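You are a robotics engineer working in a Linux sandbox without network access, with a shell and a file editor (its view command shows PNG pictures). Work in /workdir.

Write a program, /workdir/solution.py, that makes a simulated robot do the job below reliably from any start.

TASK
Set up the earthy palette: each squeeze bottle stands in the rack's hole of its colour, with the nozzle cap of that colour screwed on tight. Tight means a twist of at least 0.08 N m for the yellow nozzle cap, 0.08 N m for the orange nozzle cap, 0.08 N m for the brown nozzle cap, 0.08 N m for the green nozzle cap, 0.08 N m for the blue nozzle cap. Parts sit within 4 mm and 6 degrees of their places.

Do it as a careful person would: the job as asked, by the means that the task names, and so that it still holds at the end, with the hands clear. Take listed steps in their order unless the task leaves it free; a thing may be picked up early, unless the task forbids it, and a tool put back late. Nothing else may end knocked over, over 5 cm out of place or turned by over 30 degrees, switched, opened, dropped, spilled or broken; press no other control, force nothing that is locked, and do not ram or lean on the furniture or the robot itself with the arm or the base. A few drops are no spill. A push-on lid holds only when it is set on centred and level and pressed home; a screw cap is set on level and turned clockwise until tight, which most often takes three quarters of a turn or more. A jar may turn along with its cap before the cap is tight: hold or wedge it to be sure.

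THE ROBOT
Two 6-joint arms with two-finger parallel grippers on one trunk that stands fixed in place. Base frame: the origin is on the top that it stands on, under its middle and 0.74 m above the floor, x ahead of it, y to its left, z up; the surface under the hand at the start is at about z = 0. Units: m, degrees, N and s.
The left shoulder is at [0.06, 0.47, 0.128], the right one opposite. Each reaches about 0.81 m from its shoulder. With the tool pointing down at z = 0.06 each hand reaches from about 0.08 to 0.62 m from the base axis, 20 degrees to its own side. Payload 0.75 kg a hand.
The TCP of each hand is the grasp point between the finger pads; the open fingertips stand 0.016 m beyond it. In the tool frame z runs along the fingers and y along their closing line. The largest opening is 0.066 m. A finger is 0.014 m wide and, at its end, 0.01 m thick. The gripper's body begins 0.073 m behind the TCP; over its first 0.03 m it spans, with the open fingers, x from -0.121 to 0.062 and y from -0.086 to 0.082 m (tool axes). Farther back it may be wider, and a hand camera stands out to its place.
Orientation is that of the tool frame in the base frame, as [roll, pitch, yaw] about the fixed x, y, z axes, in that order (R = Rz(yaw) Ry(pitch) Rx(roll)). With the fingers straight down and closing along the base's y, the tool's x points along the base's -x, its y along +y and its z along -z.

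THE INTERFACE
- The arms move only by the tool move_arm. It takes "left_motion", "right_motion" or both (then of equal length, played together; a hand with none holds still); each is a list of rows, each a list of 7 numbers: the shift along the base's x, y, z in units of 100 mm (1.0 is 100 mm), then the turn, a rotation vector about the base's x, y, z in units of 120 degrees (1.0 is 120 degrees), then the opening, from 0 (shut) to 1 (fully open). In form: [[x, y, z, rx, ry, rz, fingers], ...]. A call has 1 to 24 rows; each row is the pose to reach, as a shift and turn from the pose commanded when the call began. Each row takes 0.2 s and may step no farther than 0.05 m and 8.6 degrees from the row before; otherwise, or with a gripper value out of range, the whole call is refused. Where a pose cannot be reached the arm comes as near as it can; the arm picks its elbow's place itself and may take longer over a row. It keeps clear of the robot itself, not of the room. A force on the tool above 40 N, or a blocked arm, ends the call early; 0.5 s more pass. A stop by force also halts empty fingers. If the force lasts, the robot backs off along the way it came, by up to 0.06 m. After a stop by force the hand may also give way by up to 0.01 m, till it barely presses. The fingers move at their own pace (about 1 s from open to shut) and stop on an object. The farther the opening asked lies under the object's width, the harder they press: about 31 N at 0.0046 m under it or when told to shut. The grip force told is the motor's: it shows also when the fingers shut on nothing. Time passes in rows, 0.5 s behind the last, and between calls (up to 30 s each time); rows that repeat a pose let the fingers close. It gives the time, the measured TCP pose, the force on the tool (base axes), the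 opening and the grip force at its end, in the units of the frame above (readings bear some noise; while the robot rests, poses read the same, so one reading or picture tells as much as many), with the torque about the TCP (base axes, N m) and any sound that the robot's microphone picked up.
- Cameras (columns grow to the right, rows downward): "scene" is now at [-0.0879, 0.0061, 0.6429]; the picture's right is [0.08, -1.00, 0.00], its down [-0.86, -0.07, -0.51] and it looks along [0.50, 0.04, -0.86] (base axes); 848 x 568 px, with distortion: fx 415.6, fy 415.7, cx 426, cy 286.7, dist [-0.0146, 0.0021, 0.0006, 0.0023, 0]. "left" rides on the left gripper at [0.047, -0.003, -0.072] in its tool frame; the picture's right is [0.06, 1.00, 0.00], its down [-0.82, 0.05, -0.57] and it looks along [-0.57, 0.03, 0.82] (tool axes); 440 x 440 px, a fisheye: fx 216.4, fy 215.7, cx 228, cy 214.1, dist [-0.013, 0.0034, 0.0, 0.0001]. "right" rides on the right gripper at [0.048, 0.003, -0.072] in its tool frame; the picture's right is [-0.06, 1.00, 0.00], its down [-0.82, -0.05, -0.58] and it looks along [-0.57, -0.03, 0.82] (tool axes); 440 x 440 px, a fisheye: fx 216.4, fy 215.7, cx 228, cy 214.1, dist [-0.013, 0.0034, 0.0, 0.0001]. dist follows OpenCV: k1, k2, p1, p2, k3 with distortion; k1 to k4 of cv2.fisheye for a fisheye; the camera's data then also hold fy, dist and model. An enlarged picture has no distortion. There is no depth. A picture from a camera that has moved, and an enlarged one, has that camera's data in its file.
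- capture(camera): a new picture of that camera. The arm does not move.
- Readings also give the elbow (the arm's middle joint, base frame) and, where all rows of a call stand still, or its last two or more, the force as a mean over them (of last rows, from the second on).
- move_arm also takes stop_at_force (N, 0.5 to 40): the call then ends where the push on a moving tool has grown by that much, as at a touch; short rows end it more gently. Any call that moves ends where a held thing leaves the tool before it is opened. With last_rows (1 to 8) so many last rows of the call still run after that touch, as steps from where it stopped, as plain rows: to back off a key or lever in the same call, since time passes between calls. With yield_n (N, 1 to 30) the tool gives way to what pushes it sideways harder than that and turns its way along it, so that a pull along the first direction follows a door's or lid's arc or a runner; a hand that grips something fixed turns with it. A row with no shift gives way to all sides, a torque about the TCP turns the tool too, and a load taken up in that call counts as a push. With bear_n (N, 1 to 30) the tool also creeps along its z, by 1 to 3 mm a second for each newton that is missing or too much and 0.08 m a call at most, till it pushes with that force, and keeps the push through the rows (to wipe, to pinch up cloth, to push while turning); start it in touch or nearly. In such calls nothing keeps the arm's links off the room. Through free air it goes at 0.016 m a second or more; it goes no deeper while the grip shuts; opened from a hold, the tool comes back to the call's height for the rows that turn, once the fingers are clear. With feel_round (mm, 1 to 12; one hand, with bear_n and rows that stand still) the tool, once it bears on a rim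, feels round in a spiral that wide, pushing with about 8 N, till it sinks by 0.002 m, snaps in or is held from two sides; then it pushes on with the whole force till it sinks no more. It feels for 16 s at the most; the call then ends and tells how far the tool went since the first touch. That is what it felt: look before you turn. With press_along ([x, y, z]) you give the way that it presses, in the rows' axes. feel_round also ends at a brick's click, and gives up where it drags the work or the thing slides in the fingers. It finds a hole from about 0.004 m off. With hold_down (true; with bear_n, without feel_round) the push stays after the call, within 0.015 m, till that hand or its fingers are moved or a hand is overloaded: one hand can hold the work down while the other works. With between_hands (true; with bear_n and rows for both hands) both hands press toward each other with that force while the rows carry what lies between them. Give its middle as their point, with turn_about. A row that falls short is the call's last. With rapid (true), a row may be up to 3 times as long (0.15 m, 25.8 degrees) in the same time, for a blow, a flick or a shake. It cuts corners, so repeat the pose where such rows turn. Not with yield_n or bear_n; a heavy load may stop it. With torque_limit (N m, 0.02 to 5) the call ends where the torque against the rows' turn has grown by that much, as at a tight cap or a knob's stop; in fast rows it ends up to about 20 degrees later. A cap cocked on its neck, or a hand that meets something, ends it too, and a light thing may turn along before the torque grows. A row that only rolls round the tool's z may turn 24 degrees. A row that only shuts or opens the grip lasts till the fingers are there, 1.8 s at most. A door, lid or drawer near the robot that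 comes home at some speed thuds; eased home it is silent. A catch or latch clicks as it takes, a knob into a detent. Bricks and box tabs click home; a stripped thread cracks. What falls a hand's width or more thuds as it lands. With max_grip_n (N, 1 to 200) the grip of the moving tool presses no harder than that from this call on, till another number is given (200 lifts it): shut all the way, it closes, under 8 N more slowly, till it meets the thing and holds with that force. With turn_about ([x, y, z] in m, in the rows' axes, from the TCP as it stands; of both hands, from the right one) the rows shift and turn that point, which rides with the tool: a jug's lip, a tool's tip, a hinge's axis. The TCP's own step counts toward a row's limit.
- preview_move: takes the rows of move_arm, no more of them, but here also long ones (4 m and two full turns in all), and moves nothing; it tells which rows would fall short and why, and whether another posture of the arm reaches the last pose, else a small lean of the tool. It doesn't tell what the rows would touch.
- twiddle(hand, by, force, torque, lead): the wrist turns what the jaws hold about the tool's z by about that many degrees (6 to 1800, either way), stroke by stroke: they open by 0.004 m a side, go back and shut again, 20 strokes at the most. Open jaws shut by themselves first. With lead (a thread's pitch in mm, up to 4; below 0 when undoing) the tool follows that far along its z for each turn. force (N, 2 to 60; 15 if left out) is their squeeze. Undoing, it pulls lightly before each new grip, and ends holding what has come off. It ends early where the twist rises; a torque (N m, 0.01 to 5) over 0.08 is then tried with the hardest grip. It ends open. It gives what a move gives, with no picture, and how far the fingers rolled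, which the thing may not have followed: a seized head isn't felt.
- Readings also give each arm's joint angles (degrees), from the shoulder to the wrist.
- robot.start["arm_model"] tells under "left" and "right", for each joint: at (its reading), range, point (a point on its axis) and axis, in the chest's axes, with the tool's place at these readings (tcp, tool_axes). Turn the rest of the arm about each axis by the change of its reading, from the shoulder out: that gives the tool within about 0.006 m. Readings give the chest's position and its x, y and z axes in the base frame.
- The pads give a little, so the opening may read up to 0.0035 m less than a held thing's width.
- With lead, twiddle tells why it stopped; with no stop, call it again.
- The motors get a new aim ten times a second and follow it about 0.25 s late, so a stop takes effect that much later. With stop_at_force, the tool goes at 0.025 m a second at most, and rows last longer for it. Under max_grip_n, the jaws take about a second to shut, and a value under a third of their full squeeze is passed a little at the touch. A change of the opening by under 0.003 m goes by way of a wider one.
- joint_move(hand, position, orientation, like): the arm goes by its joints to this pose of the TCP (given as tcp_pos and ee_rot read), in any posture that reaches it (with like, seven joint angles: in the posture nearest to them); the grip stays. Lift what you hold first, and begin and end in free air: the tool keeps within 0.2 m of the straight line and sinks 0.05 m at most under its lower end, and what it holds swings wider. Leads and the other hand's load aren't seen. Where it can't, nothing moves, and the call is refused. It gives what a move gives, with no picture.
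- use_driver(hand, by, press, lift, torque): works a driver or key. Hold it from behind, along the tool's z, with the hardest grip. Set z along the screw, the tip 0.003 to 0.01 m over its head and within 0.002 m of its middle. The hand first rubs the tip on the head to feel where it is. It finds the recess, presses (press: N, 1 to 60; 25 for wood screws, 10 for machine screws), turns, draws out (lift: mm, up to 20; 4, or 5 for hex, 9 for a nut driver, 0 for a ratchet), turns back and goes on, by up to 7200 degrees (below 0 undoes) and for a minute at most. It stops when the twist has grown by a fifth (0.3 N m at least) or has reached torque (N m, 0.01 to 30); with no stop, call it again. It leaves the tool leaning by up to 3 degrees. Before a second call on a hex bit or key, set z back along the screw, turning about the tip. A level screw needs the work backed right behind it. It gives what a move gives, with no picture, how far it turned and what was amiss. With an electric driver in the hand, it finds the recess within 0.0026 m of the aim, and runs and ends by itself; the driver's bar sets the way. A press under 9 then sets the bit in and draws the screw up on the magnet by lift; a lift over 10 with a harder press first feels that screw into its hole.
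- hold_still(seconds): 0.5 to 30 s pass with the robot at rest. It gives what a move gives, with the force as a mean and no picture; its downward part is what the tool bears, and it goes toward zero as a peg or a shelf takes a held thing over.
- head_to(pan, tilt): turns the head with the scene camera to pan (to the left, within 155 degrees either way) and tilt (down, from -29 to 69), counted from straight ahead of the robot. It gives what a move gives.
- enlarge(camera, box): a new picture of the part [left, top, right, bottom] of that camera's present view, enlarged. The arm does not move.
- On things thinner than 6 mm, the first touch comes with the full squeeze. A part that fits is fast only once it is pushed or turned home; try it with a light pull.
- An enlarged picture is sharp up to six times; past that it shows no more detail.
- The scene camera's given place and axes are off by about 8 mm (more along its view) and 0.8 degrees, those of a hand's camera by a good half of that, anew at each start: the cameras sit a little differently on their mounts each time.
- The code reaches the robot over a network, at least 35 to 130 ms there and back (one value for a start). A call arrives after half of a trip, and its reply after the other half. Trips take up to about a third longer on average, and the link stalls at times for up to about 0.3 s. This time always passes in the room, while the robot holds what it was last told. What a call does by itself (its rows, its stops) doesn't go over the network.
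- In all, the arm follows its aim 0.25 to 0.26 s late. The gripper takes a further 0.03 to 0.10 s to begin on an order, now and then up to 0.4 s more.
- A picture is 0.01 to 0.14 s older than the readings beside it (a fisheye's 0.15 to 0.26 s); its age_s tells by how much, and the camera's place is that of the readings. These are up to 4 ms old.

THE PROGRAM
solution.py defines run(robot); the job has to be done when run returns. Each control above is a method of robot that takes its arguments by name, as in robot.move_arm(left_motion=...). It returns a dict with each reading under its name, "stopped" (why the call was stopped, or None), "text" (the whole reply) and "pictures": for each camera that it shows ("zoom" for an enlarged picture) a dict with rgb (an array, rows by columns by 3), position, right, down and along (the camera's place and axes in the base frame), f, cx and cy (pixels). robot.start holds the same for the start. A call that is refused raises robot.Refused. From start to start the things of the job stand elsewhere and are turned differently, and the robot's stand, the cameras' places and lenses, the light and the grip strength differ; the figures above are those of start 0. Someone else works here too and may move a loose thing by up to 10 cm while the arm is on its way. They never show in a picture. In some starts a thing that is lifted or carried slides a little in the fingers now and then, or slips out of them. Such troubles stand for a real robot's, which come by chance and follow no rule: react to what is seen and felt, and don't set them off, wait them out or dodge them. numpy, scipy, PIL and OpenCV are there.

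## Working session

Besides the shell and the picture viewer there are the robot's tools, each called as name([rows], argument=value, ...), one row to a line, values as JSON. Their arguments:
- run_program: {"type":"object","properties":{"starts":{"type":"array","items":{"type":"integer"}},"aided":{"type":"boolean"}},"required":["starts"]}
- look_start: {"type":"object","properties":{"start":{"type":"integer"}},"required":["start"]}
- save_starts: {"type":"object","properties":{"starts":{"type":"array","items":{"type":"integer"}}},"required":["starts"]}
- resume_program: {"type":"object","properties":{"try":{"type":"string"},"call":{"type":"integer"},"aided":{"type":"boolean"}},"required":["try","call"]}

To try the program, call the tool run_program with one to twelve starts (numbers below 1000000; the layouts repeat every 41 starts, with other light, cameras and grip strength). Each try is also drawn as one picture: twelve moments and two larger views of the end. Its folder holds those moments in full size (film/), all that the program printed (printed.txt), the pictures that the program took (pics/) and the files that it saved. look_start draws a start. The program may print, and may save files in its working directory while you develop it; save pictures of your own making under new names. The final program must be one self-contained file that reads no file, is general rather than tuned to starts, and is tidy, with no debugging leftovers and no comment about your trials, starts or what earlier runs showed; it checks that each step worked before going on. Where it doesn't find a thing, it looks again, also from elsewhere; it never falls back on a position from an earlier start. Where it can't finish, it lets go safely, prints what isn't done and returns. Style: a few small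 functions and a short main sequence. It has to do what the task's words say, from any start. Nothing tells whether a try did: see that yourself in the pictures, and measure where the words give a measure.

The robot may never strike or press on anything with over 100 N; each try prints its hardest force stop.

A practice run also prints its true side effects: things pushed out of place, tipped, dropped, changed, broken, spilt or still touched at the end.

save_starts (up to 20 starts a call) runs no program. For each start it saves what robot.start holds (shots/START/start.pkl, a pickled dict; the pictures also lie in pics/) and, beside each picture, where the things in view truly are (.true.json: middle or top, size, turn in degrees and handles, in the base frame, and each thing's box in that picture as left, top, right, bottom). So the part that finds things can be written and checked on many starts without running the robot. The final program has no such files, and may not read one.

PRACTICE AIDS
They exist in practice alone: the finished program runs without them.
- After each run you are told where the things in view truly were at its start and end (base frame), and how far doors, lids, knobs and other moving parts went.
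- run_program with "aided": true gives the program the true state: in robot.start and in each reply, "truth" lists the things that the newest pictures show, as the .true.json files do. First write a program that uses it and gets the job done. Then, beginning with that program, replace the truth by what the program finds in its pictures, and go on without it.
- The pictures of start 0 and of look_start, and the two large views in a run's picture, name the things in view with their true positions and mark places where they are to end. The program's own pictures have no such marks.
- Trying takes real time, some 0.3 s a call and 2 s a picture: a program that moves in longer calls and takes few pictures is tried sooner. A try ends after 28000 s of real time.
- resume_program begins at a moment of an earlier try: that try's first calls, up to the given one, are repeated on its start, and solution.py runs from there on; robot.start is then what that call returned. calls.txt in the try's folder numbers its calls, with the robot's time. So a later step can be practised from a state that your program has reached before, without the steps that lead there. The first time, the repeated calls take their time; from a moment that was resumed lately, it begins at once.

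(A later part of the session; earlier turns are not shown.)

```bash
cd /workdir/dev; cat p6.py p7.py
```

```text
# ---------------------------------------------------------------- finding the things

def erase_known(cell, view, without=None):
    """Blank out the colours of what is known to be there."""
    mast = np.vstack([circle(0.06)[:, :3], circle(0.04, -0.04, z=0.3)[:, :3]])
    rack = carry(cell.rack @ shift(z=np.array([0, -RACK[2]])), rectangle(*RACK[:2] + 0.003)[:, :3]).reshape(-1, 3)
    for points in (rack, carry(cell.leaflet, LEAFLET_OUTLINE[:, :3]), mast):
        view.erase(points)
    for thing, pose in cell.things().items():
        if thing != without:
            view.erase(carry(pose, np.vstack([circle(radius + 0.003, z=height)[:, :3] for height, radius in thing.shape.profile])))


def grounded(cell, shape, pose, eye):
    """The pose moved along the line of sight until the thing rests on the board, or else on the table."""
    rise = middle_of(shape, resting(shape, np.zeros(3), 0, tilt_of(pose)))[2]
    on_board = slid_to_height(shape, pose, eye, BOARD[2] + rise)
    return on_board if cell.floor_at(middle_of(shape, on_board)) else slid_to_height(shape, pose, eye, rise)


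def locate(cell, view, thing, point, reach):
    """The pose in which a loose thing rests near a point, or None if the picture does not show it there."""
    shape, eye = thing.shape, place(view.pose)
    erase_known(cell, view, thing)
    view.block(cell.thing_balls(thing))
    yaws, leans = (np.r_[0, values] for values in grid(np.arange(0, 360, 15), shape.rests[1:]))
    poses = shift(*point) @ turn(Z, yaws) @ turn(Y, leans) @ shift(z=-shape.length / 2)
    matches = match_colour(view, thing, np.array([grounded(cell, shape, pose, eye) for pose in poses]), reach)
    best = {round(tilt_of(pose)): rank for rank, (_, _, pose) in reversed(list(enumerate(matches)))}
    fits = [(fit_thing(view, thing, grounded(cell, shape, pose, eye), (0.004, 0.004, 0.002, 1.5, 1.5, 10)), cover)
            for _, cover, pose in (matches[rank] for rank in {0, 1, 2, *best.values()}) if cover > max(0.1, matches[0][1] - 0.2)]
    fit, _ = max(fits, key=lambda pair: pair[0].share + pair[1] / 2, default=(None, 0))
    if fit is None or fit.share < 0.42:
        return None
    lean = tilt_of(fit.pose) * (tilt_of(fit.pose) > 20)
    yaw = heading(fit.pose[:3, 2]) * (lean > 0)
    return shift(*middle_of(shape, fit.pose)) @ turn(Z, yaw) @ turn(Y, lean) @ shift(z=-shape.length / 2)


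def still_there(view, thing, pose):
    """Whether a picture shows a thing's colour just where it is thought to be."""
    _, cover, match = match_colour(view, thing, pose[None], 0.015)[0]
    return cover > 0.2 and norm(place(match) - place(pose)) < 0.006


def patches(cell, view, thing):
    """Points over the table behind which a picture shows most of a thing's colour."""
    plane, window = shift(0.3, 0, 0.03), round(thing.shape.radius / 0.0015)
    flat = cv2.blur(flatten(view, view.shows(COLOURS.index(thing.colour)), plane, 0.75, 0.003), (window, window))
    y, x = 0.003 * (np.indices(flat.shape) - len(flat) // 2)
    points = carry(plane, np.dstack([x, y, 0 * x]))
    flat *= ((points[..., :2] > cell.table[0]) & (points[..., :2] < cell.table[1])).all(-1)
    for _ in range(3):
        _, peak, _, spot = cv2.minMaxLoc(flat)
        if peak > 0.2:
            yield points[spot[::-1]]
        cv2.circle(flat, spot, 2 * window, 0, -1)


def search(cell, camera, thing):
    """Look for a loose thing in a camera's last picture."""
    erase_known(cell, camera.view, thing)
    for point in patches(cell, camera.view, thing):
        pose = locate(cell, camera.close_up(point) if camera is cell.head else camera.view, thing, point, 0.7 * thing.shape.length)
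        if pose is not None:
            cell.loose[thing] = pose
            return True
    return False


def shows_in_place(cell, view, thing):
    """Whether a picture shows a bottle in its hole or a cap on its bottle."""
    view.block(cell.thing_balls(thing))
    fit = fit_thing(view, thing, cell.goal(thing), (0.002, 0.002, 0.002, 1, 1, 1))
    cover = match_colour(view, thing, fit.pose[None], 0.002)[0][1]
    return fit.share > 0.3 and cover > 0.2 and norm(place(fit.pose) - place(cell.goal(thing))) < 0.007


def track_rack(cell, view):
    """Follow the rack if it has been shifted."""
    view.block(cell.thing_balls())
    fit = fit_outline(view, RACK_OUTLINE, cell.rack, FLAT, (4, 2, 1.5))
    if fit.share < 0.5:
        fit = max(fit, find_rack(view, cell.rack, 0.13, np.arange(-45, 46, 2.5), FLAT), key=lambda one: one.share)
    if fit.share > 0.35:
        cell.rack = fit.pose


def survey(cell):
    """With the arms parked, check on every thing, and look for those that are not where they were."""
    view = cell.head.look()
    view.in_front = cell.robot_balls()
    track_rack(cell, view)
    covers = {}
    for thing, pose in cell.things().items():
        _, cover, match = match_colour(view, thing, pose[None], 0.015)[0]
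        if cover < 0.25 or norm(place(match) - place(pose)) > 0.006:
            covers[thing] = cover
    for thing, cover in covers.items():
        if cover < -0.1 and view.sees(middle_of(thing.shape, cell.things()[thing])[None])[0]:
            cell.forget(thing)
    for thing in THINGS:
        if thing in cell.missing() or thing in covers and thing in cell.loose:
            search(cell, cell.head, thing)
    for thing in cell.missing():
        if shows_in_place(cell, cell.head.close_up(place(cell.goal(thing))), thing):
            cell.placed.add(thing)


def sweep(cell):
    """Look for missing things with the hands' cameras, from above the whole table."""
    for arm in cell.arms:
        for x, y, yaw in ((0.4, 0.32, 0), (0.4, 0.14, -45), (0.22, 0.14, -45), (0.22, 0.14, -150), (0.4, 0.32, 130)):
            joints = joints_for(arm.side, hand_pose(np.array([x, y * SIDES[arm.side], 0.24]), yaw * SIDES[arm.side]))
            if cell.missing() and allowed(joints) and clearance(cell, arm, joints[None], hand_balls(WIDEST))[0] > 0.02:
                travel(cell, arm, joints)
                arm.look()
                for thing in cell.missing():
                    search(cell, arm, thing)
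        park(cell, arm)


# ---------------------------------------------------------------- planning

HOVER = 0.07
ANGLES = np.arange(-150, 151, 10)  # between the fingers and the axis of what they hold
Grasps = namedtuple("Grasps", "cost tool opening")  # arrays over arms and ANGLES
Move = namedtuple("Move", "cost thing arm grasp release target final")


def clearance(cell, arm, joints, hand, things=None):
    """For each posture, the least gap to all else; everything but the fingers counts as 12 mm thicker."""
    balls = arm_balls(arm.side, joints, hand)
    upper, first = len(UPPER_BALLS), len(UPPER_BALLS) + len(FORE_BALLS)
    balls[:, :first + FINGERS.start, 3] += 0.012
    others = np.vstack([cell.robot_balls(arm), cell.thing_balls() if things is None else things])
    centres = balls[..., :3].reshape(-1, 3)
    gaps = np.concatenate([(cdist(part, others[:, :3]) - others[:, 3]).min(1) for part in np.array_split(centres, len(centres) // 2000 + 1)])
    gaps = np.min([gaps] + [box_gap(box, centres) for box in cell.boxes()], 0).reshape(balls.shape[:2])
    own = norm(balls[:, first:, None, :3] - balls[:, None, :upper, :3], axis=-1) - balls[:, None, :upper, 3]
    base = (np.abs(balls[:, first:, :3] - shoulder_of(arm.side) - KEEP_OUT[0]) - KEEP_OUT[1]).max(-1)
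    base[:, :FINGERS.start] += 0.025
    gaps[:, first:] = np.min([gaps[:, first:], own.min(-1), base], 0)
    return (gaps - balls[..., 3]).min(1)


def hand_and_load(arm):
    hand = hand_balls(max(arm.width, arm.opening))
    return np.vstack([hand, moved_balls(arm.hold, thing_balls(arm.held.shape))]) if arm.held else hand


def detours(side, joints):
    """A posture, and others with the tool raised and drawn in or pushed out."""
    tool = tool_at(side, joints)
    lift, out = grid((0.03, 0.08, 0.14), (0, -0.07, 0.07, 0.14))
    offsets = np.outer(lift, UP) + np.outer(out, turn(Z, joints[0])[:3, 0])
    others = np.clip(joints_for(side, within_reach(side, shift(*offsets.T) @ tool)), *LIMITS)
    return np.vstack([joints, others[np.abs(others - joints).max(1) < 70]])


def find_route(cell, arm, start, goal, hand):
    """The shortest way between postures that keeps well clear, else the clearest; None if all of them touch."""
    routes = [np.array([start, one, two, goal]) for one in detours(arm.side, start) for two in detours(arm.side, goal)]
    routes.sort(key=lambda route: norm(np.diff(route, axis=0)[:, :3], axis=1).sum())
    best, least = None, -0.02
    for route in routes:
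        path = filled(route, 2.5)
        gaps = clearance(cell, arm, path, hand)
        gone = np.r_[0, np.cumsum(norm(np.diff(place(tool_at(arm.side, path)), axis=0), axis=1))]
        spare = (gaps - np.minimum(np.minimum(gaps[0] + 0.1 * gone, gaps[-1] + 0.1 * (gone[-1] - gone)), 0.025)).min()
        if spare > least and gaps.min() > min(gaps[0], gaps[-1], 0.005) - 0.003:
            best, least = route, spare
        if least > -0.002:
            break
    return best


def travel(cell, arm, goal):
    route = find_route(cell, arm, arm.joints, goal, hand_and_load(arm))
    if route is None:
        raise Setback(f"there is no free way for the {arm.side} arm")
    arm.follow(route[1:], 0.7, 1.0)


def park(cell, arm):
    if np.abs(arm.joints - parked(arm.side)).max() > 6:
        travel(cell, arm, parked(arm.side))


def strain(joints):
    """A cost for postures near the ends of the joints' ranges, above all for a stretched elbow."""
    stretch = np.maximum(52 - joints[..., 2], 0) / 12
    return (((joints - LIMITS.mean(0)) / (LIMITS[1] - LIMITS.mean(0))) ** 4).sum(-1) + stretch ** 2


def rate_grasps(cell, thing, pose, angles=ANGLES, pitch=15):
    """For each arm and angle, the best way to have a thing between the fingers at a pose and to come from above."""
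    shape = thing.shape
    things = np.vstack([cell.thing_balls(thing), moved_balls(pose, thing_balls(shape))])
    size = (len(cell.arms), len(ANGLES))
    grasps = Grasps(np.full(size, np.inf), np.zeros(size + (4, 4)), np.zeros(size))
    angle, spin = grid(angles, np.arange(0, 360, pitch))
    tools = pose @ hand_pose(shape.pinch * UP, spin, angle)
    tilts = 180 - tilt_of(tools)
    for index, arm in enumerate(cell.arms):
        joints = joints_for(arm.side, within_reach(arm.side, shift(z=HOVER * np.linspace(0, 1, 3))[:, None] @ tools))
        usable = allowed(joints).all(0) & allowed(joints_for(arm.side, shift(z=shape.overlap + 0.005) @ tools))
        usable &= (np.abs(tools[:, 2, 1]) < 0.1) & (tilts < 65)
        for opening in (2 * shape.radius + 0.024, 2 * shape.radius + 0.01) if usable.any() else ():
            gaps = clearance(cell, arm, joints[:, usable].reshape(-1, 6), hand_balls(opening), things).reshape(3, -1).min(0)
            costs = 1 + (np.maximum(0.011 - gaps, 0) / 0.004) ** 2 + (tilts[usable] / 45) ** 2 + strain(joints[:, usable]).max(0)
            costs += 3 * (cdist(joints[1, usable], cell.mishaps, "chebyshev") < 14).sum(1)
            for which, gap, cost in zip(np.flatnonzero(usable), gaps, costs):
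                slot = index, np.searchsorted(ANGLES, angle[which])
                if gap > -0.003 and cost < grasps.cost[slot]:
                    grasps.cost[slot], grasps.tool[slot], grasps.opening[slot] = cost, tools[which], opening
            usable[usable] = gaps < 0.005
            if not usable.any():
                break
    return grasps


def tipping_back(grasps):
    """The grasps for setting down a cap, which may lean by 20 degrees: it drops back on to its foot."""
    steps = np.arange(3)[:, None]
    sources = np.arange(len(ANGLES)) - np.sign(ANGLES) * np.minimum(steps, np.abs(ANGLES) // 10)
    costs = grasps.cost[:, sources] + 1.5 * steps
    chosen = np.arange(len(costs))[:, None], sources[costs.argmin(1), np.arange(len(ANGLES))]
    return Grasps(costs.min(1), grasps.tool[chosen], grasps.opening[chosen])


def free_spots(cell, thing, room):
    """Level places, well spread, with some room round them."""
    x, y = grid(np.arange(0.1, 0.52, 0.015), np.arange(-0.42, 0.43, 0.015))
    points = np.c_[x, y, 0 * x + 0.035]
    balls = np.vstack([cell.robot_balls(), cell.thing_balls(thing)])
    gaps = np.min([(cdist(points, balls[:, :3]) - balls[:, 3]).min(1)] + [box_gap(box, points) for box in cell.boxes()[2:]], 0)
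    usable = (gaps > room + 0.025) & (np.abs(cell.board_gap(points)) > room + 0.008)
    points[:, 2] = cell.floor_at(points)
    spots = []
    for point in points[usable][np.argsort(0.2 * np.abs(y[usable]) - np.minimum(gaps[usable], room + 0.05))]:
        if all(norm(point - spot) > 0.045 + 0.2 * abs(point[1]) for spot in spots):
            spots.append(point)
    return spots


def plan_move(cell, thing, stages):
    """The first move of the cheapest way to bring a thing to its place by way of so many stops; None if there is none.

    At a stop it is stood up, so that it can be gripped anew, or with two stops also laid down turned round.
    """
    shape, holder = thing.shape, [arm for arm in cell.arms if arm.held == thing]
    stops = [cell.goal(thing)]
    if stages > 0:
        stops += [resting(shape, spot, 0, 0) for spot in free_spots(cell, thing, shape.radius)]
    if stages > 1:
        stops += [resting(shape, spot, heading(shoulder_of(side) - spot), lean) for spot in free_spots(cell, thing, shape.length / 2)
                  for side in SIDES if spot[1] * SIDES[side] > 0 for lean in shape.rests[1:]]
    takes = [rate_grasps(cell, thing, stops[0], ANGLES if shape is BOTTLE else [0])]
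    takes += [rate_grasps(cell, thing, stop, pitch=30) for stop in stops[1:]]
    leaves = [tipping_back(take) if shape is CAP and stop is not stops[0] and tilt_of(stop) < 1 else take
              for stop, take in zip(stops, takes)]
    take, leave = (np.array([grasps.cost for grasps in part]) for part in (takes, leaves))
    remaining = np.r_[0, np.full(len(stops) - 1, np.inf)]
    for _ in range(stages):
        remaining[1:] = (take[1:] + (leave + remaining[:, None, None]).min(0)).min((1, 2))
    if holder:
        first = holding(cell, holder[0])
        remaining = np.r_[np.inf, np.minimum(remaining[1:], 100)]
    else:
        first = rate_grasps(cell, thing, cell.loose[thing])
    totals = first.cost + leave + remaining[:, None, None]
    stop, *slot = np.unravel_index(totals.argmin(), totals.shape)
    grasp, release = (Grasps(*(part[tuple(slot)] for part in grasps)) for grasps in (first, leaves[stop]))
    move = Move(totals.min(), thing, cell.arms[slot[0]], grasp, release, stops[stop], stop == 0)
    return move if np.isfinite(move.cost) else None


def holding(cell, arm):
    """The grasp that an arm already has, as the only one there is."""
    cost = np.full((len(cell.arms), len(ANGLES)), np.inf)
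    angle = np.degrees(np.arctan2(arm.hold[0, 2], -arm.hold[2, 2]))
    cost[cell.arms.index(arm), np.abs(ANGLES - angle).argmin()] = 0
    return Grasps(cost, cost, cost)


def next_move(cell, things):
    """The easiest move that brings one of the things nearer to its place, or None."""
    best = None
    for stages, good_enough in enumerate((9, 24, np.inf)):
        for thing in things:
            move = plan_move(cell, thing, stages)
            if move and (best is None or move.cost < best.cost):
                best = move
            if stages and best and best.cost < good_enough:
                break
        if best and best.cost < good_enough:
            break
    return best
```

```bash
cd /workdir/dev; cat p8.py p9.py harness.py
```

```text
# ---------------------------------------------------------------- handling

def hover_over(cell, arm, tool):
    """Go to above a tool pose and take a picture from there."""
    travel(cell, arm, joints_for(arm.side, within_reach(arm.side, shift(z=HOVER) @ tool)))
    return arm.look()


def descend(arm, tool, height, tolerance):
    """Come straight down to some height over a tool pose."""
    arm.settle(shift(z=HOVER - 0.01) @ tool, 0.003)
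    arm.settle(shift(z=height) @ tool, tolerance)


def rise(arm):
    arm.line(shift(z=HOVER) @ arm.tool, learning=0.0)


def clamp(arm, thing):
    """Shut the fingers, and check that the thing is between them."""
    arm.grip(0)
    if abs(arm.width - 2 * thing.shape.radius + 0.001) > 0.003:
        raise Setback(f"the fingers did not close on the {thing.colour} {thing.shape.name}")


def pick(cell, move):
    """Look at a loose thing from close by, grip it and lift it."""
    arm, thing, expected = move.arm, move.thing, cell.loose[move.thing]
    arm.opening = move.grasp.opening
    view = hover_over(cell, arm, move.grasp.tool)
    pose = locate(cell, view, thing, middle_of(thing.shape, expected), 0.025)
    if pose is None and not still_there(view, thing, expected):
        cell.forget(thing)
        search(cell, arm, thing)
        raise Setback(f"the {thing.colour} {thing.shape.name} is no longer there")
    cell.loose[thing] = pose = expected if pose is None else pose
    change = step_between(expected, pose)
    if norm(change[:3]) > 0.015 or norm(change[3:]) > 15:
        raise Setback(f"the {thing.colour} {thing.shape.name} lies otherwise than expected")
    hold = inv(move.grasp.tool) @ expected
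    descend(arm, pose @ inv(hold), 0, 0.0015)
    clamp(arm, thing)
    cell.forget(thing)
    arm.held, arm.hold = thing, hold
    rise(arm)


def check_hold(arm, view):
    """Measure how the held thing sits between the fingers, where it may have slid or swung; False if that is not seen."""
    thing, tool = arm.held, arm.tool
    if arm.width < 2 * thing.shape.radius - 0.005:
        raise Setback(f"the {thing.colour} {thing.shape.name} has left the fingers")
    slide, swing = grid((0, -0.006, 0.006, 0.013, 0.02), (0, -6, 6, -12, 12, -20, 20, -30, 30))
    swings = tool @ shift(z=PINCH + slide) @ turn(Y, swing) @ shift(z=-PINCH) @ arm.hold
    guesses = [*(shift(z=-np.array([0, 0.004, 0.008])) @ tool @ arm.hold), match_colour(view, thing, swings, 0.012)[0][2]]
    fits = [fit_thing(view, thing, pose, (0.004, 0.001, 0.004, 1, 5, 1), tool) for pose in guesses]
    fit = fits[np.argmax([fit.share + bonus for fit, bonus in zip(fits, (0.06, 0.04, 0.03, 0))])]
    if fit.share > 0.3:
        arm.hold = inv(tool) @ fit.pose
    view.in_front = np.vstack([view.in_front, moved_balls(tool @ arm.hold, thing_balls(thing.shape))])
    return fit.share > 0.3


def aligned(cell, arm, target, planned):
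    """The tool pose nearest to a planned one that brings the held thing to a target."""
    axis = np.cross((planned @ arm.hold)[:3, 2], target[:3, 2])
    tool = nudge(np.r_[0, 0, 0, unit(axis) * np.degrees(np.arcsin(norm(axis)))]) @ planned
    tool = shift(*(place(target) - place(tool @ arm.hold))) @ tool
    joints = joints_for(arm.side, tool)
    if not np.isfinite(joints).all() or clearance(cell, arm, joints[None], hand_balls(arm.width))[0] < -0.006:
        raise Setback(f"the {arm.held.colour} {arm.held.shape.name} cannot be put down as it is held")
    return tool


def let_go(arm, opening):
    arm.grip(opening)
    arm.held = None
    rise(arm)


def set_down(cell, move):
    """Put the held thing down on a free spot."""
    arm, thing, tool = move.arm, move.thing, move.release.tool
    check_hold(arm, hover_over(cell, arm, tool))
    if thing.shape is BOTTLE:
        tool = aligned(cell, arm, move.target, tool)
    middle, lean = middle_of(thing.shape, tool @ arm.hold), tilt_of(tool @ arm.hold)
    spot = middle_of(thing.shape, move.target) * [1, 1, 0] + UP * cell.floor_at(place(move.target))
    tool = shift(*(middle_of(thing.shape, resting(thing.shape, spot, 0, lean)) - middle)) @ tool
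    descend(arm, tool, 0.008, 0.002)
    arm.line(shift(z=-0.001) @ tool, 0.15, 0.0)
    cell.loose[thing] = move.target
    let_go(arm, move.release.opening)


def sink(arm, tool, target):
    """Lower a part from just over its place, each step only if the one before met no resistance; True if it went in."""
    overlap = arm.held.shape.overlap
    for depth in (0.004, 0.008, overlap + 0.001):
        arm.line(shift(z=overlap - depth) @ tool, 0.2, 0.0)
        if place(arm.tool)[2] - place(tool)[2] > overlap - depth + 0.0026 + depth / 10:
            check_hold(arm, arm.look())
            return place(arm.tool @ arm.hold)[2] - place(target)[2] < 0.4 * overlap
    return True


def neck_of(cell, view, thing):
    """Where a cap sits when it is slipped over its bottle's neck, as a picture shows that."""
    bottle = Thing(thing.colour, BOTTLE)
    view.block(cell.thing_balls(bottle))
    fit = fit_thing(view, bottle, cell.goal(bottle), (0.0015, 0.0015, 0.0003, 1.5, 1.5, 1))
    if fit.share < 0.35:
        raise Setback(f"the {thing.colour} bottle is not seen in its hole")
    return shift(*place(fit.pose @ shift(z=BOTTLE.length - CAP.overlap)))


def fit_in(cell, move):
    """Put the held bottle into its hole, or slip the held cap over its bottle's neck."""
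    arm, thing, shape = move.arm, move.thing, move.thing.shape
    for attempt in range(4):
        view = hover_over(cell, arm, move.release.tool @ shift(-0.012))
        if not check_hold(arm, view):
            raise Setback(f"the {thing.colour} {shape.name} does not sit well in the fingers")
        track_rack(cell, view)
        if norm(place(cell.goal(thing)) - place(move.target)) > 0.012:
            raise Setback("the rack has been moved")
        target = cell.goal(thing) if shape is BOTTLE else neck_of(cell, view, thing)
        arm.settle(shift(z=HOVER - 0.01) @ aligned(cell, arm, target, move.release.tool), 0.003)
        for x, y in [(0, 0), *circle(0.002 if shape is BOTTLE else 0.001, count=3)[:, :2] * (-1) ** attempt]:
            tool = shift(x, y) @ aligned(cell, arm, target, move.release.tool)
            arm.settle(shift(z=shape.overlap + 0.005) @ tool, 0.001)
            if sink(arm, tool, target):
                cell.placed.add(thing)
                return let_go(arm, move.release.opening)
            arm.line(shift(z=shape.overlap + 0.018) @ tool, learning=0.0)
    raise Setback(f"the {thing.colour} {shape.name} did not go into its place")


# ---------------------------------------------------------------- screwing on

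CAP_OPENING, TIGHT = 0.042, 0.14  # the twist that is aimed at leaves a margin for the wrist's own friction


def plan_strokes(cell, cap):
    """The arm that can best turn a cap, its tool pose at the start of a stroke and the length of a stroke."""
    options, twists = [], np.arange(-160, 161, 10)
    for arm in cell.arms:
        joints = np.tile(joints_for(arm.side, hand_pose(place(cell.goal(cap)) + CAP.pinch * UP, 0)), (len(twists), 1))
        joints[:, 5] = twists
        if allowed(joints[0]):
            free = clearance(cell, arm, joints, hand_balls(CAP_OPENING), cell.thing_balls(cap)) > 0.003
            for run in np.split(np.arange(len(twists)), np.flatnonzero(np.diff(free)) + 1):
                if free[run[0]] and len(run) > 3:
                    stroke = np.ptp(twists[run])
                    options.append((stroke - 30 * strain(joints[len(twists) // 2]), arm, tool_at(arm.side, joints[run[0]]), stroke))
    if not options:
        raise Setback(f"no hand has room to turn the {cap.colour} cap")
    return max(options, key=lambda option: option[0])[1:]


def stroke(arm, turned, room, force):
    """Turn a cap clockwise while bearing on it; gives how far it has turned in all, and whether it is tight."""
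    start, twists = arm.joints, [0, 0, 0]
    try:
        arm.press(force)
        while room > 0 and np.mean(twists[-3:]) < TIGHT:
            angle = min(room, max(FULL_THREAD - 20 - turned, 20))
            arm.spin(angle)
            turned, room = turned + angle, room - angle
            twists.append(arm.twist)
    except Setback:
        arm.follow(np.r_[start[:5], arm.joints[5]], 0.2, 0.0)  # the arm may have backed off with the bottle
        raise
    arm.press(0)
    return turned, np.mean(twists[-3:]) >= TIGHT


def tighten(cell, cap):
    """Screw a cap down; bearing on it keeps the bottle from turning along until the twist is well over what is asked."""
    arm, tool, room = plan_strokes(cell, cap)
    arm.opening = CAP_OPENING
    view = hover_over(cell, arm, tool)
    if not shows_in_place(cell, view, cap):
        cell.forget(cap)
        raise Setback(f"the {cap.colour} cap is not on its bottle")
    seen = fit_thing(view, cap, cell.goal(cap), (0.002, 0.002, 0.0003, 1, 1, 1)).pose
    tool = shift(*(place(seen) - place(cell.goal(cap)))[:2]) @ tool
    descend(arm, tool, 0, 0.001)
    turned, tight = 0, False
    while not tight and turned < 2.5 * FULL_THREAD:
        if turned:
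            arm.spin(-room)
            arm.settle(shift(z=-THREAD * min(turned / FULL_THREAD, 1)) @ tool, 0.001)
        clamp(arm, cap)
        turned, tight = stroke(arm, turned, room, np.interp(turned / FULL_THREAD, (0.5, 0.85, 1.5), (15, 19, 24)))
        arm.grip(CAP_OPENING)
    rise(arm)
    if not tight:
        raise Setback(f"the {cap.colour} cap did not get tight")
    cell.tight.add(cap)


# ---------------------------------------------------------------- the job

def recover(cell):
    """After a setback: open a hand that holds nothing, lift it clear and park both arms."""
    for arm in cell.arms:
        if arm.held and arm.width < 2 * arm.held.shape.radius - 0.005:
            arm.held = None
        if np.abs(arm.joints - parked(arm.side)).max() > 6:
            cell.mishaps = np.vstack([cell.mishaps, arm.joints])
            if not arm.held and arm.opening == 0:
                arm.grip(min(arm.width + 0.015, WIDEST))
            if place(arm.tool)[2] < 0.2:
                rise(arm)
            park(cell, arm)
    for arm in cell.arms:
        arm.anchor()


def take_stock(cell):
    """Park the arms and bring what is known of the things up to date."""
    if cell.holes is None:
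        calibrate(cell)
    for arm in cell.arms:
        park(cell, arm)
    survey(cell)
    if cell.missing() and not cell.held() and cell.sweeps < 3:
        cell.sweeps += 1
        sweep(cell)


def next_step(cell):
    """Do the next thing that the job needs; False if there is nothing more that can be done."""
    slack = [thing for thing in THINGS if thing.shape is CAP and thing in cell.placed - cell.tight]
    bottles = [thing for thing in cell.loose if thing.shape is BOTTLE]
    caps = [thing for thing in cell.loose if thing.shape is CAP and Thing(thing.colour, BOTTLE) in cell.placed]
    if slack and not cell.held():
        tighten(cell, slack[0])
        return True
    move = next_move(cell, cell.held()) if cell.held() else next_move(cell, bottles) or next_move(cell, caps)
    if move is None:
        return False
    if not cell.held():
        pick(cell, move)
    (fit_in if move.final else set_down)(cell, move)
    return True


def run(robot):
    cell, setbacks, upset = Cell(robot), 0, False
    for _ in range(80):
        try:
            if upset:
                recover(cell)
            upset = False
            if setbacks > 20 and not cell.held():
                break
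            take_stock(cell)
            if not next_step(cell):
                break
        except (Setback, robot.Refused) as setback:
            print("Setback:", setback)
            setbacks, upset = setbacks + 1, True
    undone = [thing for thing in THINGS if thing not in (cell.tight if thing.shape is CAP else cell.placed)]
    print("Not done: " + ", ".join(f"{thing.colour} {thing.shape.name}" for thing in undone) if undone else "Done.")


# ================================================================ HARNESS (development only)
import traceback, pickle
np.set_printoptions(precision=1, suppress=True, linewidth=200)
H = {"truth": {}, "clock": 0, "file": None, "cell": None}


def log(*a):
    print("%4.0f" % H["clock"], *a, file=H["file"], flush=True)


def tname(t):
    return f"{t.colour} {'squeeze bottle' if t.shape is BOTTLE else 'nozzle cap'}"


def short(t):
    return t.colour[:2] + t.shape.name[0].upper()


def terr(t, pose):
    tr = H["truth"].get(tname(t))
    if tr is None or pose is None:
        return "-"
    return f"{(carry(H.get('frame', np.eye(4)), middle_of(t.shape, pose)[None])[0] - tr['centre']) * 1000} tilt {tilt_of(pose):.0f}/{tr['tilt']}"


def rack_err(pose):
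    t = H["truth"].get("paint bottle rack")
    return "-" if t is None else step_between(shift(*t["centre"][:2], 0.048) @ turn(Z, t["yaw"]), pose) * [1e3, 1e3, 1e3, 1, 1, 1]


class Spy:
    def __init__(self, robot):
        self.robot, self.start, self.Refused = robot, robot.start, robot.Refused
        self.take(robot.start)

    def take(self, reply):
        H["clock"], H["reply"] = reply.get("clock", H["clock"]), reply
        H["fresh"] = {t["name"] for t in reply.get("truth") or []}
        for t in reply.get("truth") or []:
            H["truth"][t["name"]] = t
        if "sound" in reply["text"].lower() or "heard" in reply["text"].lower():
            log("SOUND", [l for l in reply["text"].split("\n") if "sound" in l.lower() or "heard" in l.lower()])
        if "short" in reply["text"].lower():
            log("SHORT", [l[:200] for l in reply["text"].split("\n") if "short" in l.lower()])
        return reply

    def __getattr__(self, name):
        H["calls"] = H.get("calls", 0) + 1

        def call(**kw):
            reply = self.take(getattr(self.robot, name)(**kw))
            for side in SIDES:
                if side + "_motion" in kw:
                    print(H["calls"], "%.1f" % H["clock"], side[0], len(kw[side + "_motion"]), np.array(reply[side + "_tcp_pos"]) * 1000, "q", np.delete(reply[side + "_joint angles"], 2),
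                          "F", reply[side + "_contact_force"], "T", reply[side + "_ft_torque"], "w %.1f" % (1000 * reply[side + "_grip_width"]), (reply["stopped"] or "")[:90], file=H["trace"], flush=True)
            return reply
        return call


def wrap(name, after=None, before=None, owner=None):
    space = globals()
    inner = getattr(owner, name) if owner else space[name]

    def outer(*a, **k):
        if before:
            before(*a, **k)
        r = inner(*a, **k)
        if after:
            after(r, *a, **k)
        return r
    setattr(owner, name, outer) if owner else space.__setitem__(name, outer)


def keep(view, **more):
    H["kept"] = H.get("kept", 0) + 1
    data = dict(view.__dict__, **more)
    data["rgb"] = data["rgb"].astype(np.uint8)
    for k in ("tones", "paints", "light"):
        data.pop(k, None)
    data["truth"] = dict(H["truth"])
    pickle.dump(data, open("v%03d.pkl" % H["kept"], "wb"))
    return "v%03d" % H["kept"]


def cell_state(cell):
    return dict(rack=cell.rack, board=cell.board, leaflet=cell.leaflet, table=cell.table, loose={short(t): p for t, p in cell.loose.items()},
                placed=[short(t) for t in cell.placed], tight=[short(t) for t in cell.tight])


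def after_cal(r, cell):
    log("  sightings", H["cal"], "holes ok", np.allclose(list(cell.holes.values()), HOLES_X))
    for c in [cell.head, *cell.arms]:
        log("  cal", c.name, c.errors * np.where(c.DOUBT < 0.1, 1000, 1), c.grey)
    t = H["truth"].get("paint bottle rack")
    if t:
        H["frame"] = shift(*(np.array([*t["centre"][:2], 0.048]) - place(cell.rack)))
    lf, bd = H["truth"].get("palette leaflet"), H["truth"].get("bottle work board")
    log("  rack", rack_err(cell.rack), "board", bd and (place(cell.board) - bd["centre"]) * 1000, "leaflet", lf and (place(cell.leaflet) - lf["centre"]) * 1000, "table", cell.table.ravel() * 1000)


def on_sink(r, arm, tool, target):
    t = arm.held
    tr, tb = H["truth"].get(tname(t)), H["truth"].get(tname(Thing(t.colour, BOTTLE)))
    rel = "" if tr is None or t.shape is BOTTLE else f"true rel {(np.array(tr['centre']) - tb['centre']) * 1000} tilts {tr['tilt']} {tb['tilt']}"
    log("   sink", r, (place(arm.tool) - place(tool)) * 1000, rel)


def on_glide(r, arm, commands, speed):
    import sys
    up = sys._getframe(2).f_locals
    if "route" in up:
        pickle.dump(dict(side=arm.side, t=H["clock"], route=up["route"], lag=up["lag"], learning=up["learning"], sag=arm.sag.copy(), command=arm.command, reading=arm.reading, held=arm.held and short(arm.held)), H["moves"])
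        H["moves"].flush()


wrap("glide", on_glide, owner=Arm)
wrap("calibrate", after_cal)
wrap("find_rack", lambda r, view, *a: log("  find_rack %.2f" % r.share, rack_err(r.pose)))
wrap("adjust", lambda r, cell, s: (H.update(cal=H.get("cal", "") + " %.2f:%.1f" % (s[-1][2].share, r.max())), keep(s[-1][1])))
wrap("locate", lambda r, cell, view, thing, point, reach: log("  locate", short(thing), terr(thing, r) if r is not None else "NONE", keep(view, what=short(thing), point=point, reach=reach, cell=cell_state(cell))))
wrap("next_move", lambda m, cell, things: m and log("MOVE", short(m.thing), m.arm.side, "cost %.1f" % m.cost, "home" if m.final else place(m.target) * 1000, "lean %.0f" % tilt_of(m.target), "tilts", np.array([-1 if cell.held() else 180 - tilt_of(m.grasp.tool), 180 - tilt_of(m.release.tool)]), "real %.0f" % (time.time() - H["t0"])))
wrap("check_hold", lambda r, arm, view: log("   hold", terr(arm.held, arm.tool @ arm.hold), "pinch", place(arm.hold @ shift(z=arm.held.shape.pinch)) * 1000, arm.hold[:3, 2] * 57.3, r, keep(view, what=short(arm.held), tool=arm.tool, hold=arm.hold, prior=H["prior"], in_front=H["front"], cell=cell_state(H["cell"]))), before=lambda arm, view: H.update(prior=arm.hold, front=view.in_front))
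wrap("neck_of", lambda r, cell, view, t: log("   neck", terr(Thing(t.colour, BOTTLE), r @ shift(z=CAP.overlap - BOTTLE.length)), "off hole", (place(r) - place(cell.goal(t))) * 1000, "rack", rack_err(cell.rack)))
wrap("sink", on_sink)
wrap("shows_in_place", lambda r, cell, view, t: log("   in place", short(t), r, keep(view, what=short(t), cell=cell_state(cell))))
wrap("spin", lambda r, arm, angle: angle > 0 and log("    spin %.0f tz %.2f" % (angle, arm.twist), H["reply"][arm.side + "_contact_force"], H["truth"].get(tname(H["cap"]), {}).get("centre")), owner=Arm)
wrap("tighten", before=lambda cell, cap: (H.update(cap=cap), log("TIGHTEN", short(cap))))
def on_setback(self, text):
    log("SETBACK", text[:250])
    H["setbacks"] = H.get("setbacks", 0) + 1
    if H["setbacks"] > MAX_SETBACKS:
        raise RuntimeError("too many setbacks")


MAX_SETBACKS = 7
wrap("__init__", before=on_setback, owner=Setback)
wrap("recover", before=lambda cell: log("RECOVER"))
wrap("sweep", before=lambda cell: log("SWEEP", [short(t) for t in cell.missing()]))
wrap("__init__", lambda r, cell, robot: H.update(cell=cell), owner=Cell)
job = run


def run(robot):
    H["file"], H["trace"], H["t0"] = open("log.txt", "w"), open("trace.txt", "w"), time.time()
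    H["moves"] = open("moves.bin", "wb")
    try:
        job(Spy(robot))
    except Exception:
        log(traceback.format_exc())
        print("CRASH", traceback.format_exc().strip().split("\n")[-1][:100])
    log("END real %.0f cpu %.0f calls %d" % (time.time() - H["t0"], time.process_time(), H["calls"]))
```

```bash
cd /workdir/dev; cat fake.py t6.py t22.py t24.py build.py ed.py; cat lying.txt
```

```text
from util import *
import main
class FakeArm:
    def __init__(s,side): s.side=side; s.joints=parked(side); s.width=s.opening=WIDEST; s.held=None; s.hold=None
def thing_of(k): return Thing(k.split()[0],BOTTLE if 'squeeze' in k else CAP)
def fake_cell(n):
    st,T=shot(n); c=Cell.__new__(Cell); c.arms=[FakeArm(s) for s in SIDES]
    c.rack=true_top(T['paint bottle rack']); c.mishaps=np.zeros((0,6)); c.holes=dict(zip(COLOURS,HOLES_X)); c.loose={}; c.placed=set(); c.tight=set()
    lf=T['palette leaflet']['centre'] if 'palette leaflet' in T else [.57,0,0]
    c.board=true_top(T['bottle work board']) if 'bottle work board' in T else shift(.306,-.03,.014)@turn(Z,-90)
    c.leaflet=shift(lf[0]-.0965,lf[1],0)@turn(Z,-90)@turn(X,62)
    b=place(c.board); c.table=np.array([[-.05,b[1]-.62],[b[0]+.365,b[1]+.62]])
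    F=pickle.load(open('/workdir/dev/furn.pkl','rb'))[n]; c.board=F['board']; c.table=F['table'].copy(); c.table[0,1]=max(c.table[0,1],c.table[1,1]-1.26)
    if n!=18: c.leaflet=F['leaflet']
    return c,T,st
def loadview(f):
    d=pickle.load(open(f,'rb')); v=View.__new__(View); v.__dict__.update(d); v.rgb=v.rgb.astype(np.float32); v.tones=np.log(v.rgb+10); v.light=(v.rgb/255)**2.2; v.in_front=d.get('in_front',v.blockers[:28 if v.size[0]==440 else 0]); return v
def unshort(k): return Thing([c for c in COLOURS if c[:2]==k[:2]][0],BOTTLE if k[2]=='B' else CAP)
def cell_from(st):
    c=Cell.__new__(Cell); c.arms=[FakeArm(s) for s in SIDES]; c.__dict__.update(st); c.mishaps=np.zeros((0,6)); c.holes=dict(zip(COLOURS,HOLES_X))
    c.loose={unshort(k):p for k,p in st['loose'].items()}; c.placed=set(map(unshort,st['placed'])); c.tight=set(map(unshort,st['tight'])); return c
from fake import *
import sys
YAWS=pickle.load(open('/workdir/dev/yaws.pkl','rb'))
for n in map(int,sys.argv[1:]):
    c,T,st=fake_cell(n); t0=time.time()
    for k,t in T.items():
        if 'squeeze' in k or 'nozzle' in k:
            th=thing_of(k); yaw=0
            if t['tilt']: yaw=YAWS[n,k]
            c.loose[th]=shift(*t['centre'])@turn(Z,yaw)@turn(Y,t['tilt'])@shift(z=-th.shape.length/2)
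    out=[]; far=max(min(norm((place(c.goal(t))-shoulder_of(s))[:2]) for s in SIDES) for t in THINGS)
    for it in range(30):
        bottles=[t for t in c.loose if t.shape is BOTTLE]; caps=[t for t in c.loose if t.shape is CAP and Thing(t.colour,BOTTLE) in c.placed]
        m=next_move(c,bottles) or next_move(c,caps)
        if not m: break
        a=m.arm; hv=lambda t: joints_for(a.side,within_reach(a.side,shift(z=HOVER)@t)); flag=''
        if find_route(c,a,a.joints,hv(m.grasp.tool),hand_balls(m.grasp.opening)) is None: flag+='!1'
        a.held=m.thing; a.hold=inv(m.grasp.tool)@c.loose[m.thing]; a.width=a.opening=2*m.thing.shape.radius; l0=tilt_of(c.loose[m.thing]); c.forget(m.thing)
        if find_route(c,a,hv(m.grasp.tool),hv(m.release.tool),hand_and_load(a)) is None: flag+='!2'
        a.held=None; home=m.final
        if home: c.placed.add(m.thing)
        else: c.loose[m.thing]=m.target
        if find_route(c,a,hv(m.release.tool),a.joints,hand_balls(m.release.opening)) is None: flag+='!3'
        if home and m.thing.shape is CAP:
            try: flag+='s%d'%plan_strokes(c,m.thing)[2] if plan_strokes(c,m.thing)[2]<320 else ''
            except Setback: flag+='!4'
            c.tight.add(m.thing)
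        if not home or m.cost>8 or flag: out.append('%s%s%s%s:%.0f%s'%(m.thing.colour[:2],m.thing.shape.name[0].upper(),'_' if l0>5 else '','' if home else '>L' if tilt_of(m.target)>5 else '>',m.cost,flag))
    print(n,'%.0fs far %.3f'%(time.time()-t0,far),it,' '.join(out),'LEFT' if c.loose else '',[(t.colour,t.shape.name,place(p)[:2],heading(p[:3,2]).round()) for t,p in c.loose.items()] or '',flush=True)
from fake import *
import sys
YAWS=pickle.load(open('/workdir/dev/yaws.pkl','rb'))
def full(n):
    c,T,st=fake_cell(n)
    for k,t in T.items():
        if 'squeeze' in k or 'nozzle' in k:
            th=thing_of(k); c.loose[th]=shift(*t['centre'])@turn(Z,YAWS.get((n,k),0))@turn(Y,t['tilt'])@shift(z=-th.shape.length/2)
    return c
def row(g): return ' | '.join(' '.join('%d:%.0f'%(a,x) for a,x in zip(ANGLES,r) if np.isfinite(x)) for r in g.cost)
if __name__=='__main__':
  for a in sys.argv[1:]:
    n,w=a.split(':'); c=full(int(n)); th=unshort(w)
    for t in list(c.loose):
        if t!=th and (t.shape is BOTTLE or th.shape is CAP and t.shape is CAP and tilt_of(c.loose[t])<5): c.forget(t); c.placed.add(t)
    if th.shape is CAP: c.forget(Thing(th.colour,BOTTLE)); c.placed.add(Thing(th.colour,BOTTLE))
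    print(a,place(c.loose[th]),'table',c.table.ravel(),'board',place(c.board),'leaflet',place(c.leaflet)); print(' first',row(rate_grasps(c,th,c.loose[th]))); print(' goal',row(rate_grasps(c,th,c.goal(th))))
    print(' spots',len(free_spots(c,th,th.shape.radius)),np.round(free_spots(c,th,th.shape.length/2),2)[:,:2].tolist())
from t22 import *
for a in sys.argv[1:]:
    n,w=a.split(':'); c=full(int(n)); th=unshort(w)
    for t in list(c.loose):
        if t!=th and (t.shape is BOTTLE or th.shape is CAP and t.shape is CAP and tilt_of(c.loose[t])<5): c.forget(t); c.placed.add(t)
    pose=c.loose[th]; print(a,middle_of(th.shape,pose),'first',row(rate_grasps(c,th,pose))); out=[]
    things=np.vstack([c.thing_balls(th),moved_balls(pose,thing_balls(th.shape))]); angle,spin=grid(ANGLES,np.arange(0,360,15)); tools=pose@hand_pose(th.shape.pinch*UP,spin,angle)
    for arm in c.arms:
        for an,tool in zip(angle,tools):
            if abs(tool[2,1])>.1 or 180-tilt_of(tool)>65: continue
            J=joints_for(arm.side,within_reach(arm.side,shift(z=HOVER*np.linspace(0,1,3))@tool)); J0=joints_for(arm.side,shift(z=th.shape.overlap+.005)@tool)
            if not np.isfinite(J0).all(): continue
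            lim=[(j,int(J[:,j].min() if J[:,j].min()<LIMITS[0,j] else J[:,j].max())) for j in range(6) if J[:,j].min()<LIMITS[0,j] or J[:,j].max()>LIMITS[1,j]]
            h=hand_balls(2*th.shape.radius+.01); B=arm_balls(arm.side,J,h); B[:,:24,3]+=.012; g={}
            for k,b in zip('table board rack leaflet back right'.split(),c.boxes()): g[k]=box_gap(b,B[...,:3].reshape(-1,3)).reshape(3,-1)-B[...,3]
            for k,o in (('things',things),('robot',c.robot_balls(arm))): g[k]=(norm(B[...,None,:3]-o[:,:3],axis=-1)-o[:,3]).min(-1)-B[...,3]
            g['base']=(np.abs(B[...,:3]-shoulder_of(arm.side)-KEEP_OUT[0])-KEEP_OUT[1]).max(-1)-B[...,3]; g['base'][:,:9]=1; g['base'][:,:24]+=.025
            k=min(g,key=lambda k:g[k].min()); out.append((g[k].min()-.02*len(lim),'%s%d %s b%d %.0f %s'%(arm.side[0],an,k,g[k].min(0).argmin()-9,g[k].min()*1000,lim or '')))
    print('   ','; '.join(o[1] for o in sorted(out)[::-1][:9]))
import glob,sys
s=''.join(open(f).read() for f in sorted(glob.glob('/workdir/dev/p[0-9].py'))).rstrip()+'\n'
open('/workdir/dev/main.py','w').write(s)
if len(sys.argv)>1: open('/workdir/solution.py','w').write(s+(open('/workdir/dev/harness.py').read() if sys.argv[1]=='dev' else ''))
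def sub(f,a,b,n=1):
    f='/workdir/dev/'+f; s=open(f).read(); assert s.count(a)>=1,(f,a); assert n==0 or s.count(a)==1,('many',f,a); open(f,'w').write(s.replace(a,b))
def swap(f,a,b,new):
    f='/workdir/dev/'+f; s=open(f).read(); i=s.index(a); j=s.index(b,i+1) if b else len(s); open(f,'w').write(s[:i]+new+s[j:])
0 brown squeeze bottle [0.517, 0.376, 0.02] 90 90.0 (1, 91, 2)
1 orange squeeze bottle [0.358, 0.434, 0.02] 90 0.0 (90, 91, 1)
2 blue squeeze bottle [0.56, 0.397, 0.02] 90 91.0 (2, 91, 1)
3 yellow squeeze bottle [0.59, 0.295, 0.02] 90 -90.0 (179, 90, 25)
3 orange squeeze bottle [0.291, 0.443, 0.02] 90 -3.0 (86, 90, 2)
3 green squeeze bottle [0.485, 0.446, 0.02] 90 -18.0 (71, 91, 2)
3 brown nozzle cap [0.552, -0.355, 0.014] 90 88.0 (-3, 92, 1)
4 brown squeeze bottle [0.501, 0.366, 0.02] 90 92.0 None
4 yellow nozzle cap [0.299, -0.441, 0.011] 113 25.0 (-98, 112, 3)
6 brown squeeze bottle [0.088, 0.264, 0.02] 90 92.0 (-177, 88, 2)
6 green squeeze bottle [0.549, 0.303, 0.02] 90 89.0 (0, 91, 2)
6 yellow nozzle cap [0.076, -0.237, 0.011] 113 -152.0 (86, 113, 2)
8 yellow squeeze bottle [0.121, 0.222, 0.02] 90 -88.0 (-178, 89, 1)
8 yellow nozzle cap [0.264, -0.373, 0.011] 113 -6.0 (-92, 113, 0)
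8 brown nozzle cap [0.152, -0.282, 0.011] 113 -148.0 (-175, 112, 1)
9 green squeeze bottle [0.051, 0.175, 0.02] 90 -85.0 (-174, 89, 3)
10 blue squeeze bottle [0.052, -0.111, 0.02] 90 -87.0 (-176, 90, 5)
11 yellow nozzle cap [0.571, -0.351, 0.011] 113 32.0 (5, 113, 1)
12 green squeeze bottle [0.365, 0.445, 0.02] 90 -1.0 (88, 92, 3)
13 orange squeeze bottle [0.084, 0.275, 0.02] 90 -89.0 (-178, 89, 2)
13 brown squeeze bottle [0.072, 0.13, 0.02] 90 90.0 (-180, 89, 3)
13 yellow nozzle cap [0.237, -0.418, 0.014] 90 -4.0 (-94, 91, 2)
14 yellow squeeze bottle [0.398, 0.485, 0.02] 90 179.0 (89, 91, 2)
14 blue squeeze bottle [0.27, 0.496, 0.02] 90 1.0 (90, 90, 3)
14 brown nozzle cap [0.348, -0.382, 0.011] 113 74.0 (-78, 113, 3)
14 green nozzle cap [0.412, -0.372, 0.011] 113 -164.0 (-105, 112, 2)
14 blue nozzle cap [0.311, -0.371, 0.014] 90 -1.0 (-90, 91, 3)
16 orange squeeze bottle [0.528, 0.335, 0.02] 90 -90.0 (1, 92, 3)
16 blue squeeze bottle [0.318, 0.489, 0.02] 90 -1.0 (88, 90, 3)
17 green squeeze bottle [0.198, 0.443, 0.02] 90 -22.0 (68, 90, 4)
17 brown nozzle cap [0.105, -0.063, 0.011] 113 102.0 (163, 112, 1)
17 green nozzle cap [0.515, -0.353, 0.011] 113 -69.0 (6, 114, 2)
18 orange squeeze bottle [0.057, 0.084, 0.02] 90 -102.0 (168, 89, 3)
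18 brown squeeze bottle [0.419, 0.434, 0.02] 90 171.0 (80, 91, 5)
19 blue squeeze bottle [0.55, 0.322, 0.02] 90 89.0 (0, 92, 1)
19 blue nozzle cap [0.522, -0.264, 0.011] 113 -64.0 (-7, 113, 2)
20 orange nozzle cap [0.046, -0.27, 0.011] 113 -93.0 (173, 112, 2)
21 blue squeeze bottle [0.067, 0.145, 0.02] 90 89.0 (-180, 89, 3)
22 blue squeeze bottle [0.608, 0.29, 0.02] 90 -95.0 (-4, 90, 1)
22 brown nozzle cap [0.149, -0.356, 0.011] 113 156.0 (-178, 112, 0)
23 yellow squeeze bottle [0.209, 0.491, 0.02] 90 -1.0 (88, 90, 3)
24 brown squeeze bottle [0.397, 0.46, 0.02] 90 1.0 (89, 91, 3)
24 brown nozzle cap [0.145, -0.188, 0.011] 113 -105.0 (178, 111, 3)
28 green squeeze bottle [0.467, 0.462, 0.02] 90 -175.0 (94, 91, 5)
29 green squeeze bottle [0.572, 0.448, 0.02] 90 92.0 (2, 91, 2)
```

```bash
cd /workdir; ls shots/17 shots/17/pics; python -c "
from PIL import Image
ims=[Image.open(f'shots/{n}/pics/000_scene.png') for n in (17,23,22,8)]
w,h=ims[0].size
o=Image.new('RGB',(2*w,2*h))
for i,m in enumerate(ims): o.paste(m,((i%2)*w,(i//2)*h))
o.save('pics/a.png')"; cat dev/t19.py dev/t20.py | head -60
```

```text
shots/17:
pics
start.pkl

shots/17/pics:
000_left.json
000_left.png
000_left.true.json
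000_right.json
000_right.png
000_right.true.json
000_scene.json
000_scene.png
000_scene.true.json
from fake import *
import re
D=pickle.load(open('/workdir/runs/033_start15/prev.pkl','rb')); ok=[];bd=[];bad=[]
for side,tool,n,txt in D:
    if txt.startswith('every'): ok.append((side,tool))
    else:
        m=re.search(r"short: row (\d+) \(row \d+: the arm would meet the robot's body; short by ([\d.]+) m and ([\d.]+) deg",txt)
        if m and int(m[1])==n and float(m[3])<1: bd.append((side,shift(z=float(m[2]))@tool)); bad.append((side,tool))
def balls(L): return np.array([arm_balls(s,joints_for(s,t),hand_balls(.05)) for s,t in L])-np.array([[*shoulder_of(s),0] for s,t in L])[:,None]
def own(B): return (norm(B[:,9:,None,:3]-B[:,None,:4,:3],axis=-1)-B[:,None,:4,3]-B[:,9:,None,3]).min((1,2))
def gaps(B,base): return (norm(B[:,9:,None,:3]-base[:,:3],axis=-1)-base[:,3]-B[:,9:,None,3])
if __name__=='__main__':
    print(len(ok),len(bd)); Bo,Bb=balls(ok),balls(bd); base=BASE_BALLS
    for name,B in(('ok',Bo),('boundary',Bb)):
        g=gaps(B,base); G=g.copy(); G[:,:15]-=.012
        print(name,'base',np.percentile(G.min((1,2)),[0,1,10,50,90,99,100])*1000,'own',np.percentile(own(B),[0,1,10,50,90])*1000)
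    g=gaps(Bb,base); w=g.min(2).argmin(1)
    for k in np.unique(w): print(k,hand_balls(.05)[k]*1000,(w==k).sum(),np.percentile(g.min((1,2))[w==k],[0,50,100])*1000)
    c=Bb[np.arange(len(w)),9+w]; sg=np.array([SIDES[s] for s,t in bd]); gm=g.min((1,2))*1000; wa=np.array([joints_for(s,t)[0]*SIDES[s] for s,t in bd])
    im=np.full((600,1500,3),255,np.uint8); col=cv2.applyColorMap(np.uint8(np.clip((gm+35)/80*255,0,255))[:,None],cv2.COLORMAP_JET)[:,0].tolist()
    for i in range(len(w)):
        cv2.circle(im,(int(150+c[i,0]*2000),int(250-c[i,1]*sg[i]*2000)),4,col[i],-1)
        cv2.circle(im,(int(500+(np.hypot(c[i,0],c[i,1])-c[i,3])*3000),int(250-c[i,2]*2000)),4,col[i],-1)
        cv2.circle(im,(int(1350+wa[i]*2.5),int(300-gm[i]*5)),4,(0,0,255) if sg[i]>0 else (255,0,0),-1)
    cv2.circle(im,(150,250),5,(0,0,0),-1); cv2.line(im,(500,250),(900,250),(0,0,0)); cv2.line(im,(1000,300),(1500,300),(0,0,0)); cv2.line(im,(1350,0),(1350,600),(0,0,0)); cv2.line(im,(800,0),(800,600),(0,0,0))
    cv2.imwrite('/workdir/pics/a.png',im)
from t19 import *
Bo,Bb,Bx=balls(ok),balls(bd),balls(bad)
def G(B,p):
    x0,x1,hy,top,mb,r=p/1000; C=B[:,9:]; m=np.r_[np.full(15,mb),np.full(28,0)]
    g=box_gap((shift((x0+x1)/2,0,top-.328),np.array([(x1-x0)/2,hy,.2])),C[...,:3])-C[...,3]-m
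    h=norm(C[...,:3],axis=-1)-r-C[...,3]-np.r_[np.full(15,.012),np.zeros(28)]
    return np.stack([g,h],-1)
def res(p): return np.r_[G(Bb,p).min((1,2)),np.minimum(G(Bo,p).min((1,2)),0)]*1000
s=least_squares(res,np.array([-60,112,112,94,-12,40.]),loss='soft_l1',f_scale=3); print(s.x,s.cost)
for p in (s.x,np.array([-62,114,114,96,-12,45.])):
    g=G(Bb,p); print(p,np.percentile(g.min((1,2)),[0,1,10,50,90,99,100])*1000,np.percentile(G(Bo,p).min((1,2)),[0,1,5,10,50])*1000,np.bincount(g.min(1).argmin(1)))
```

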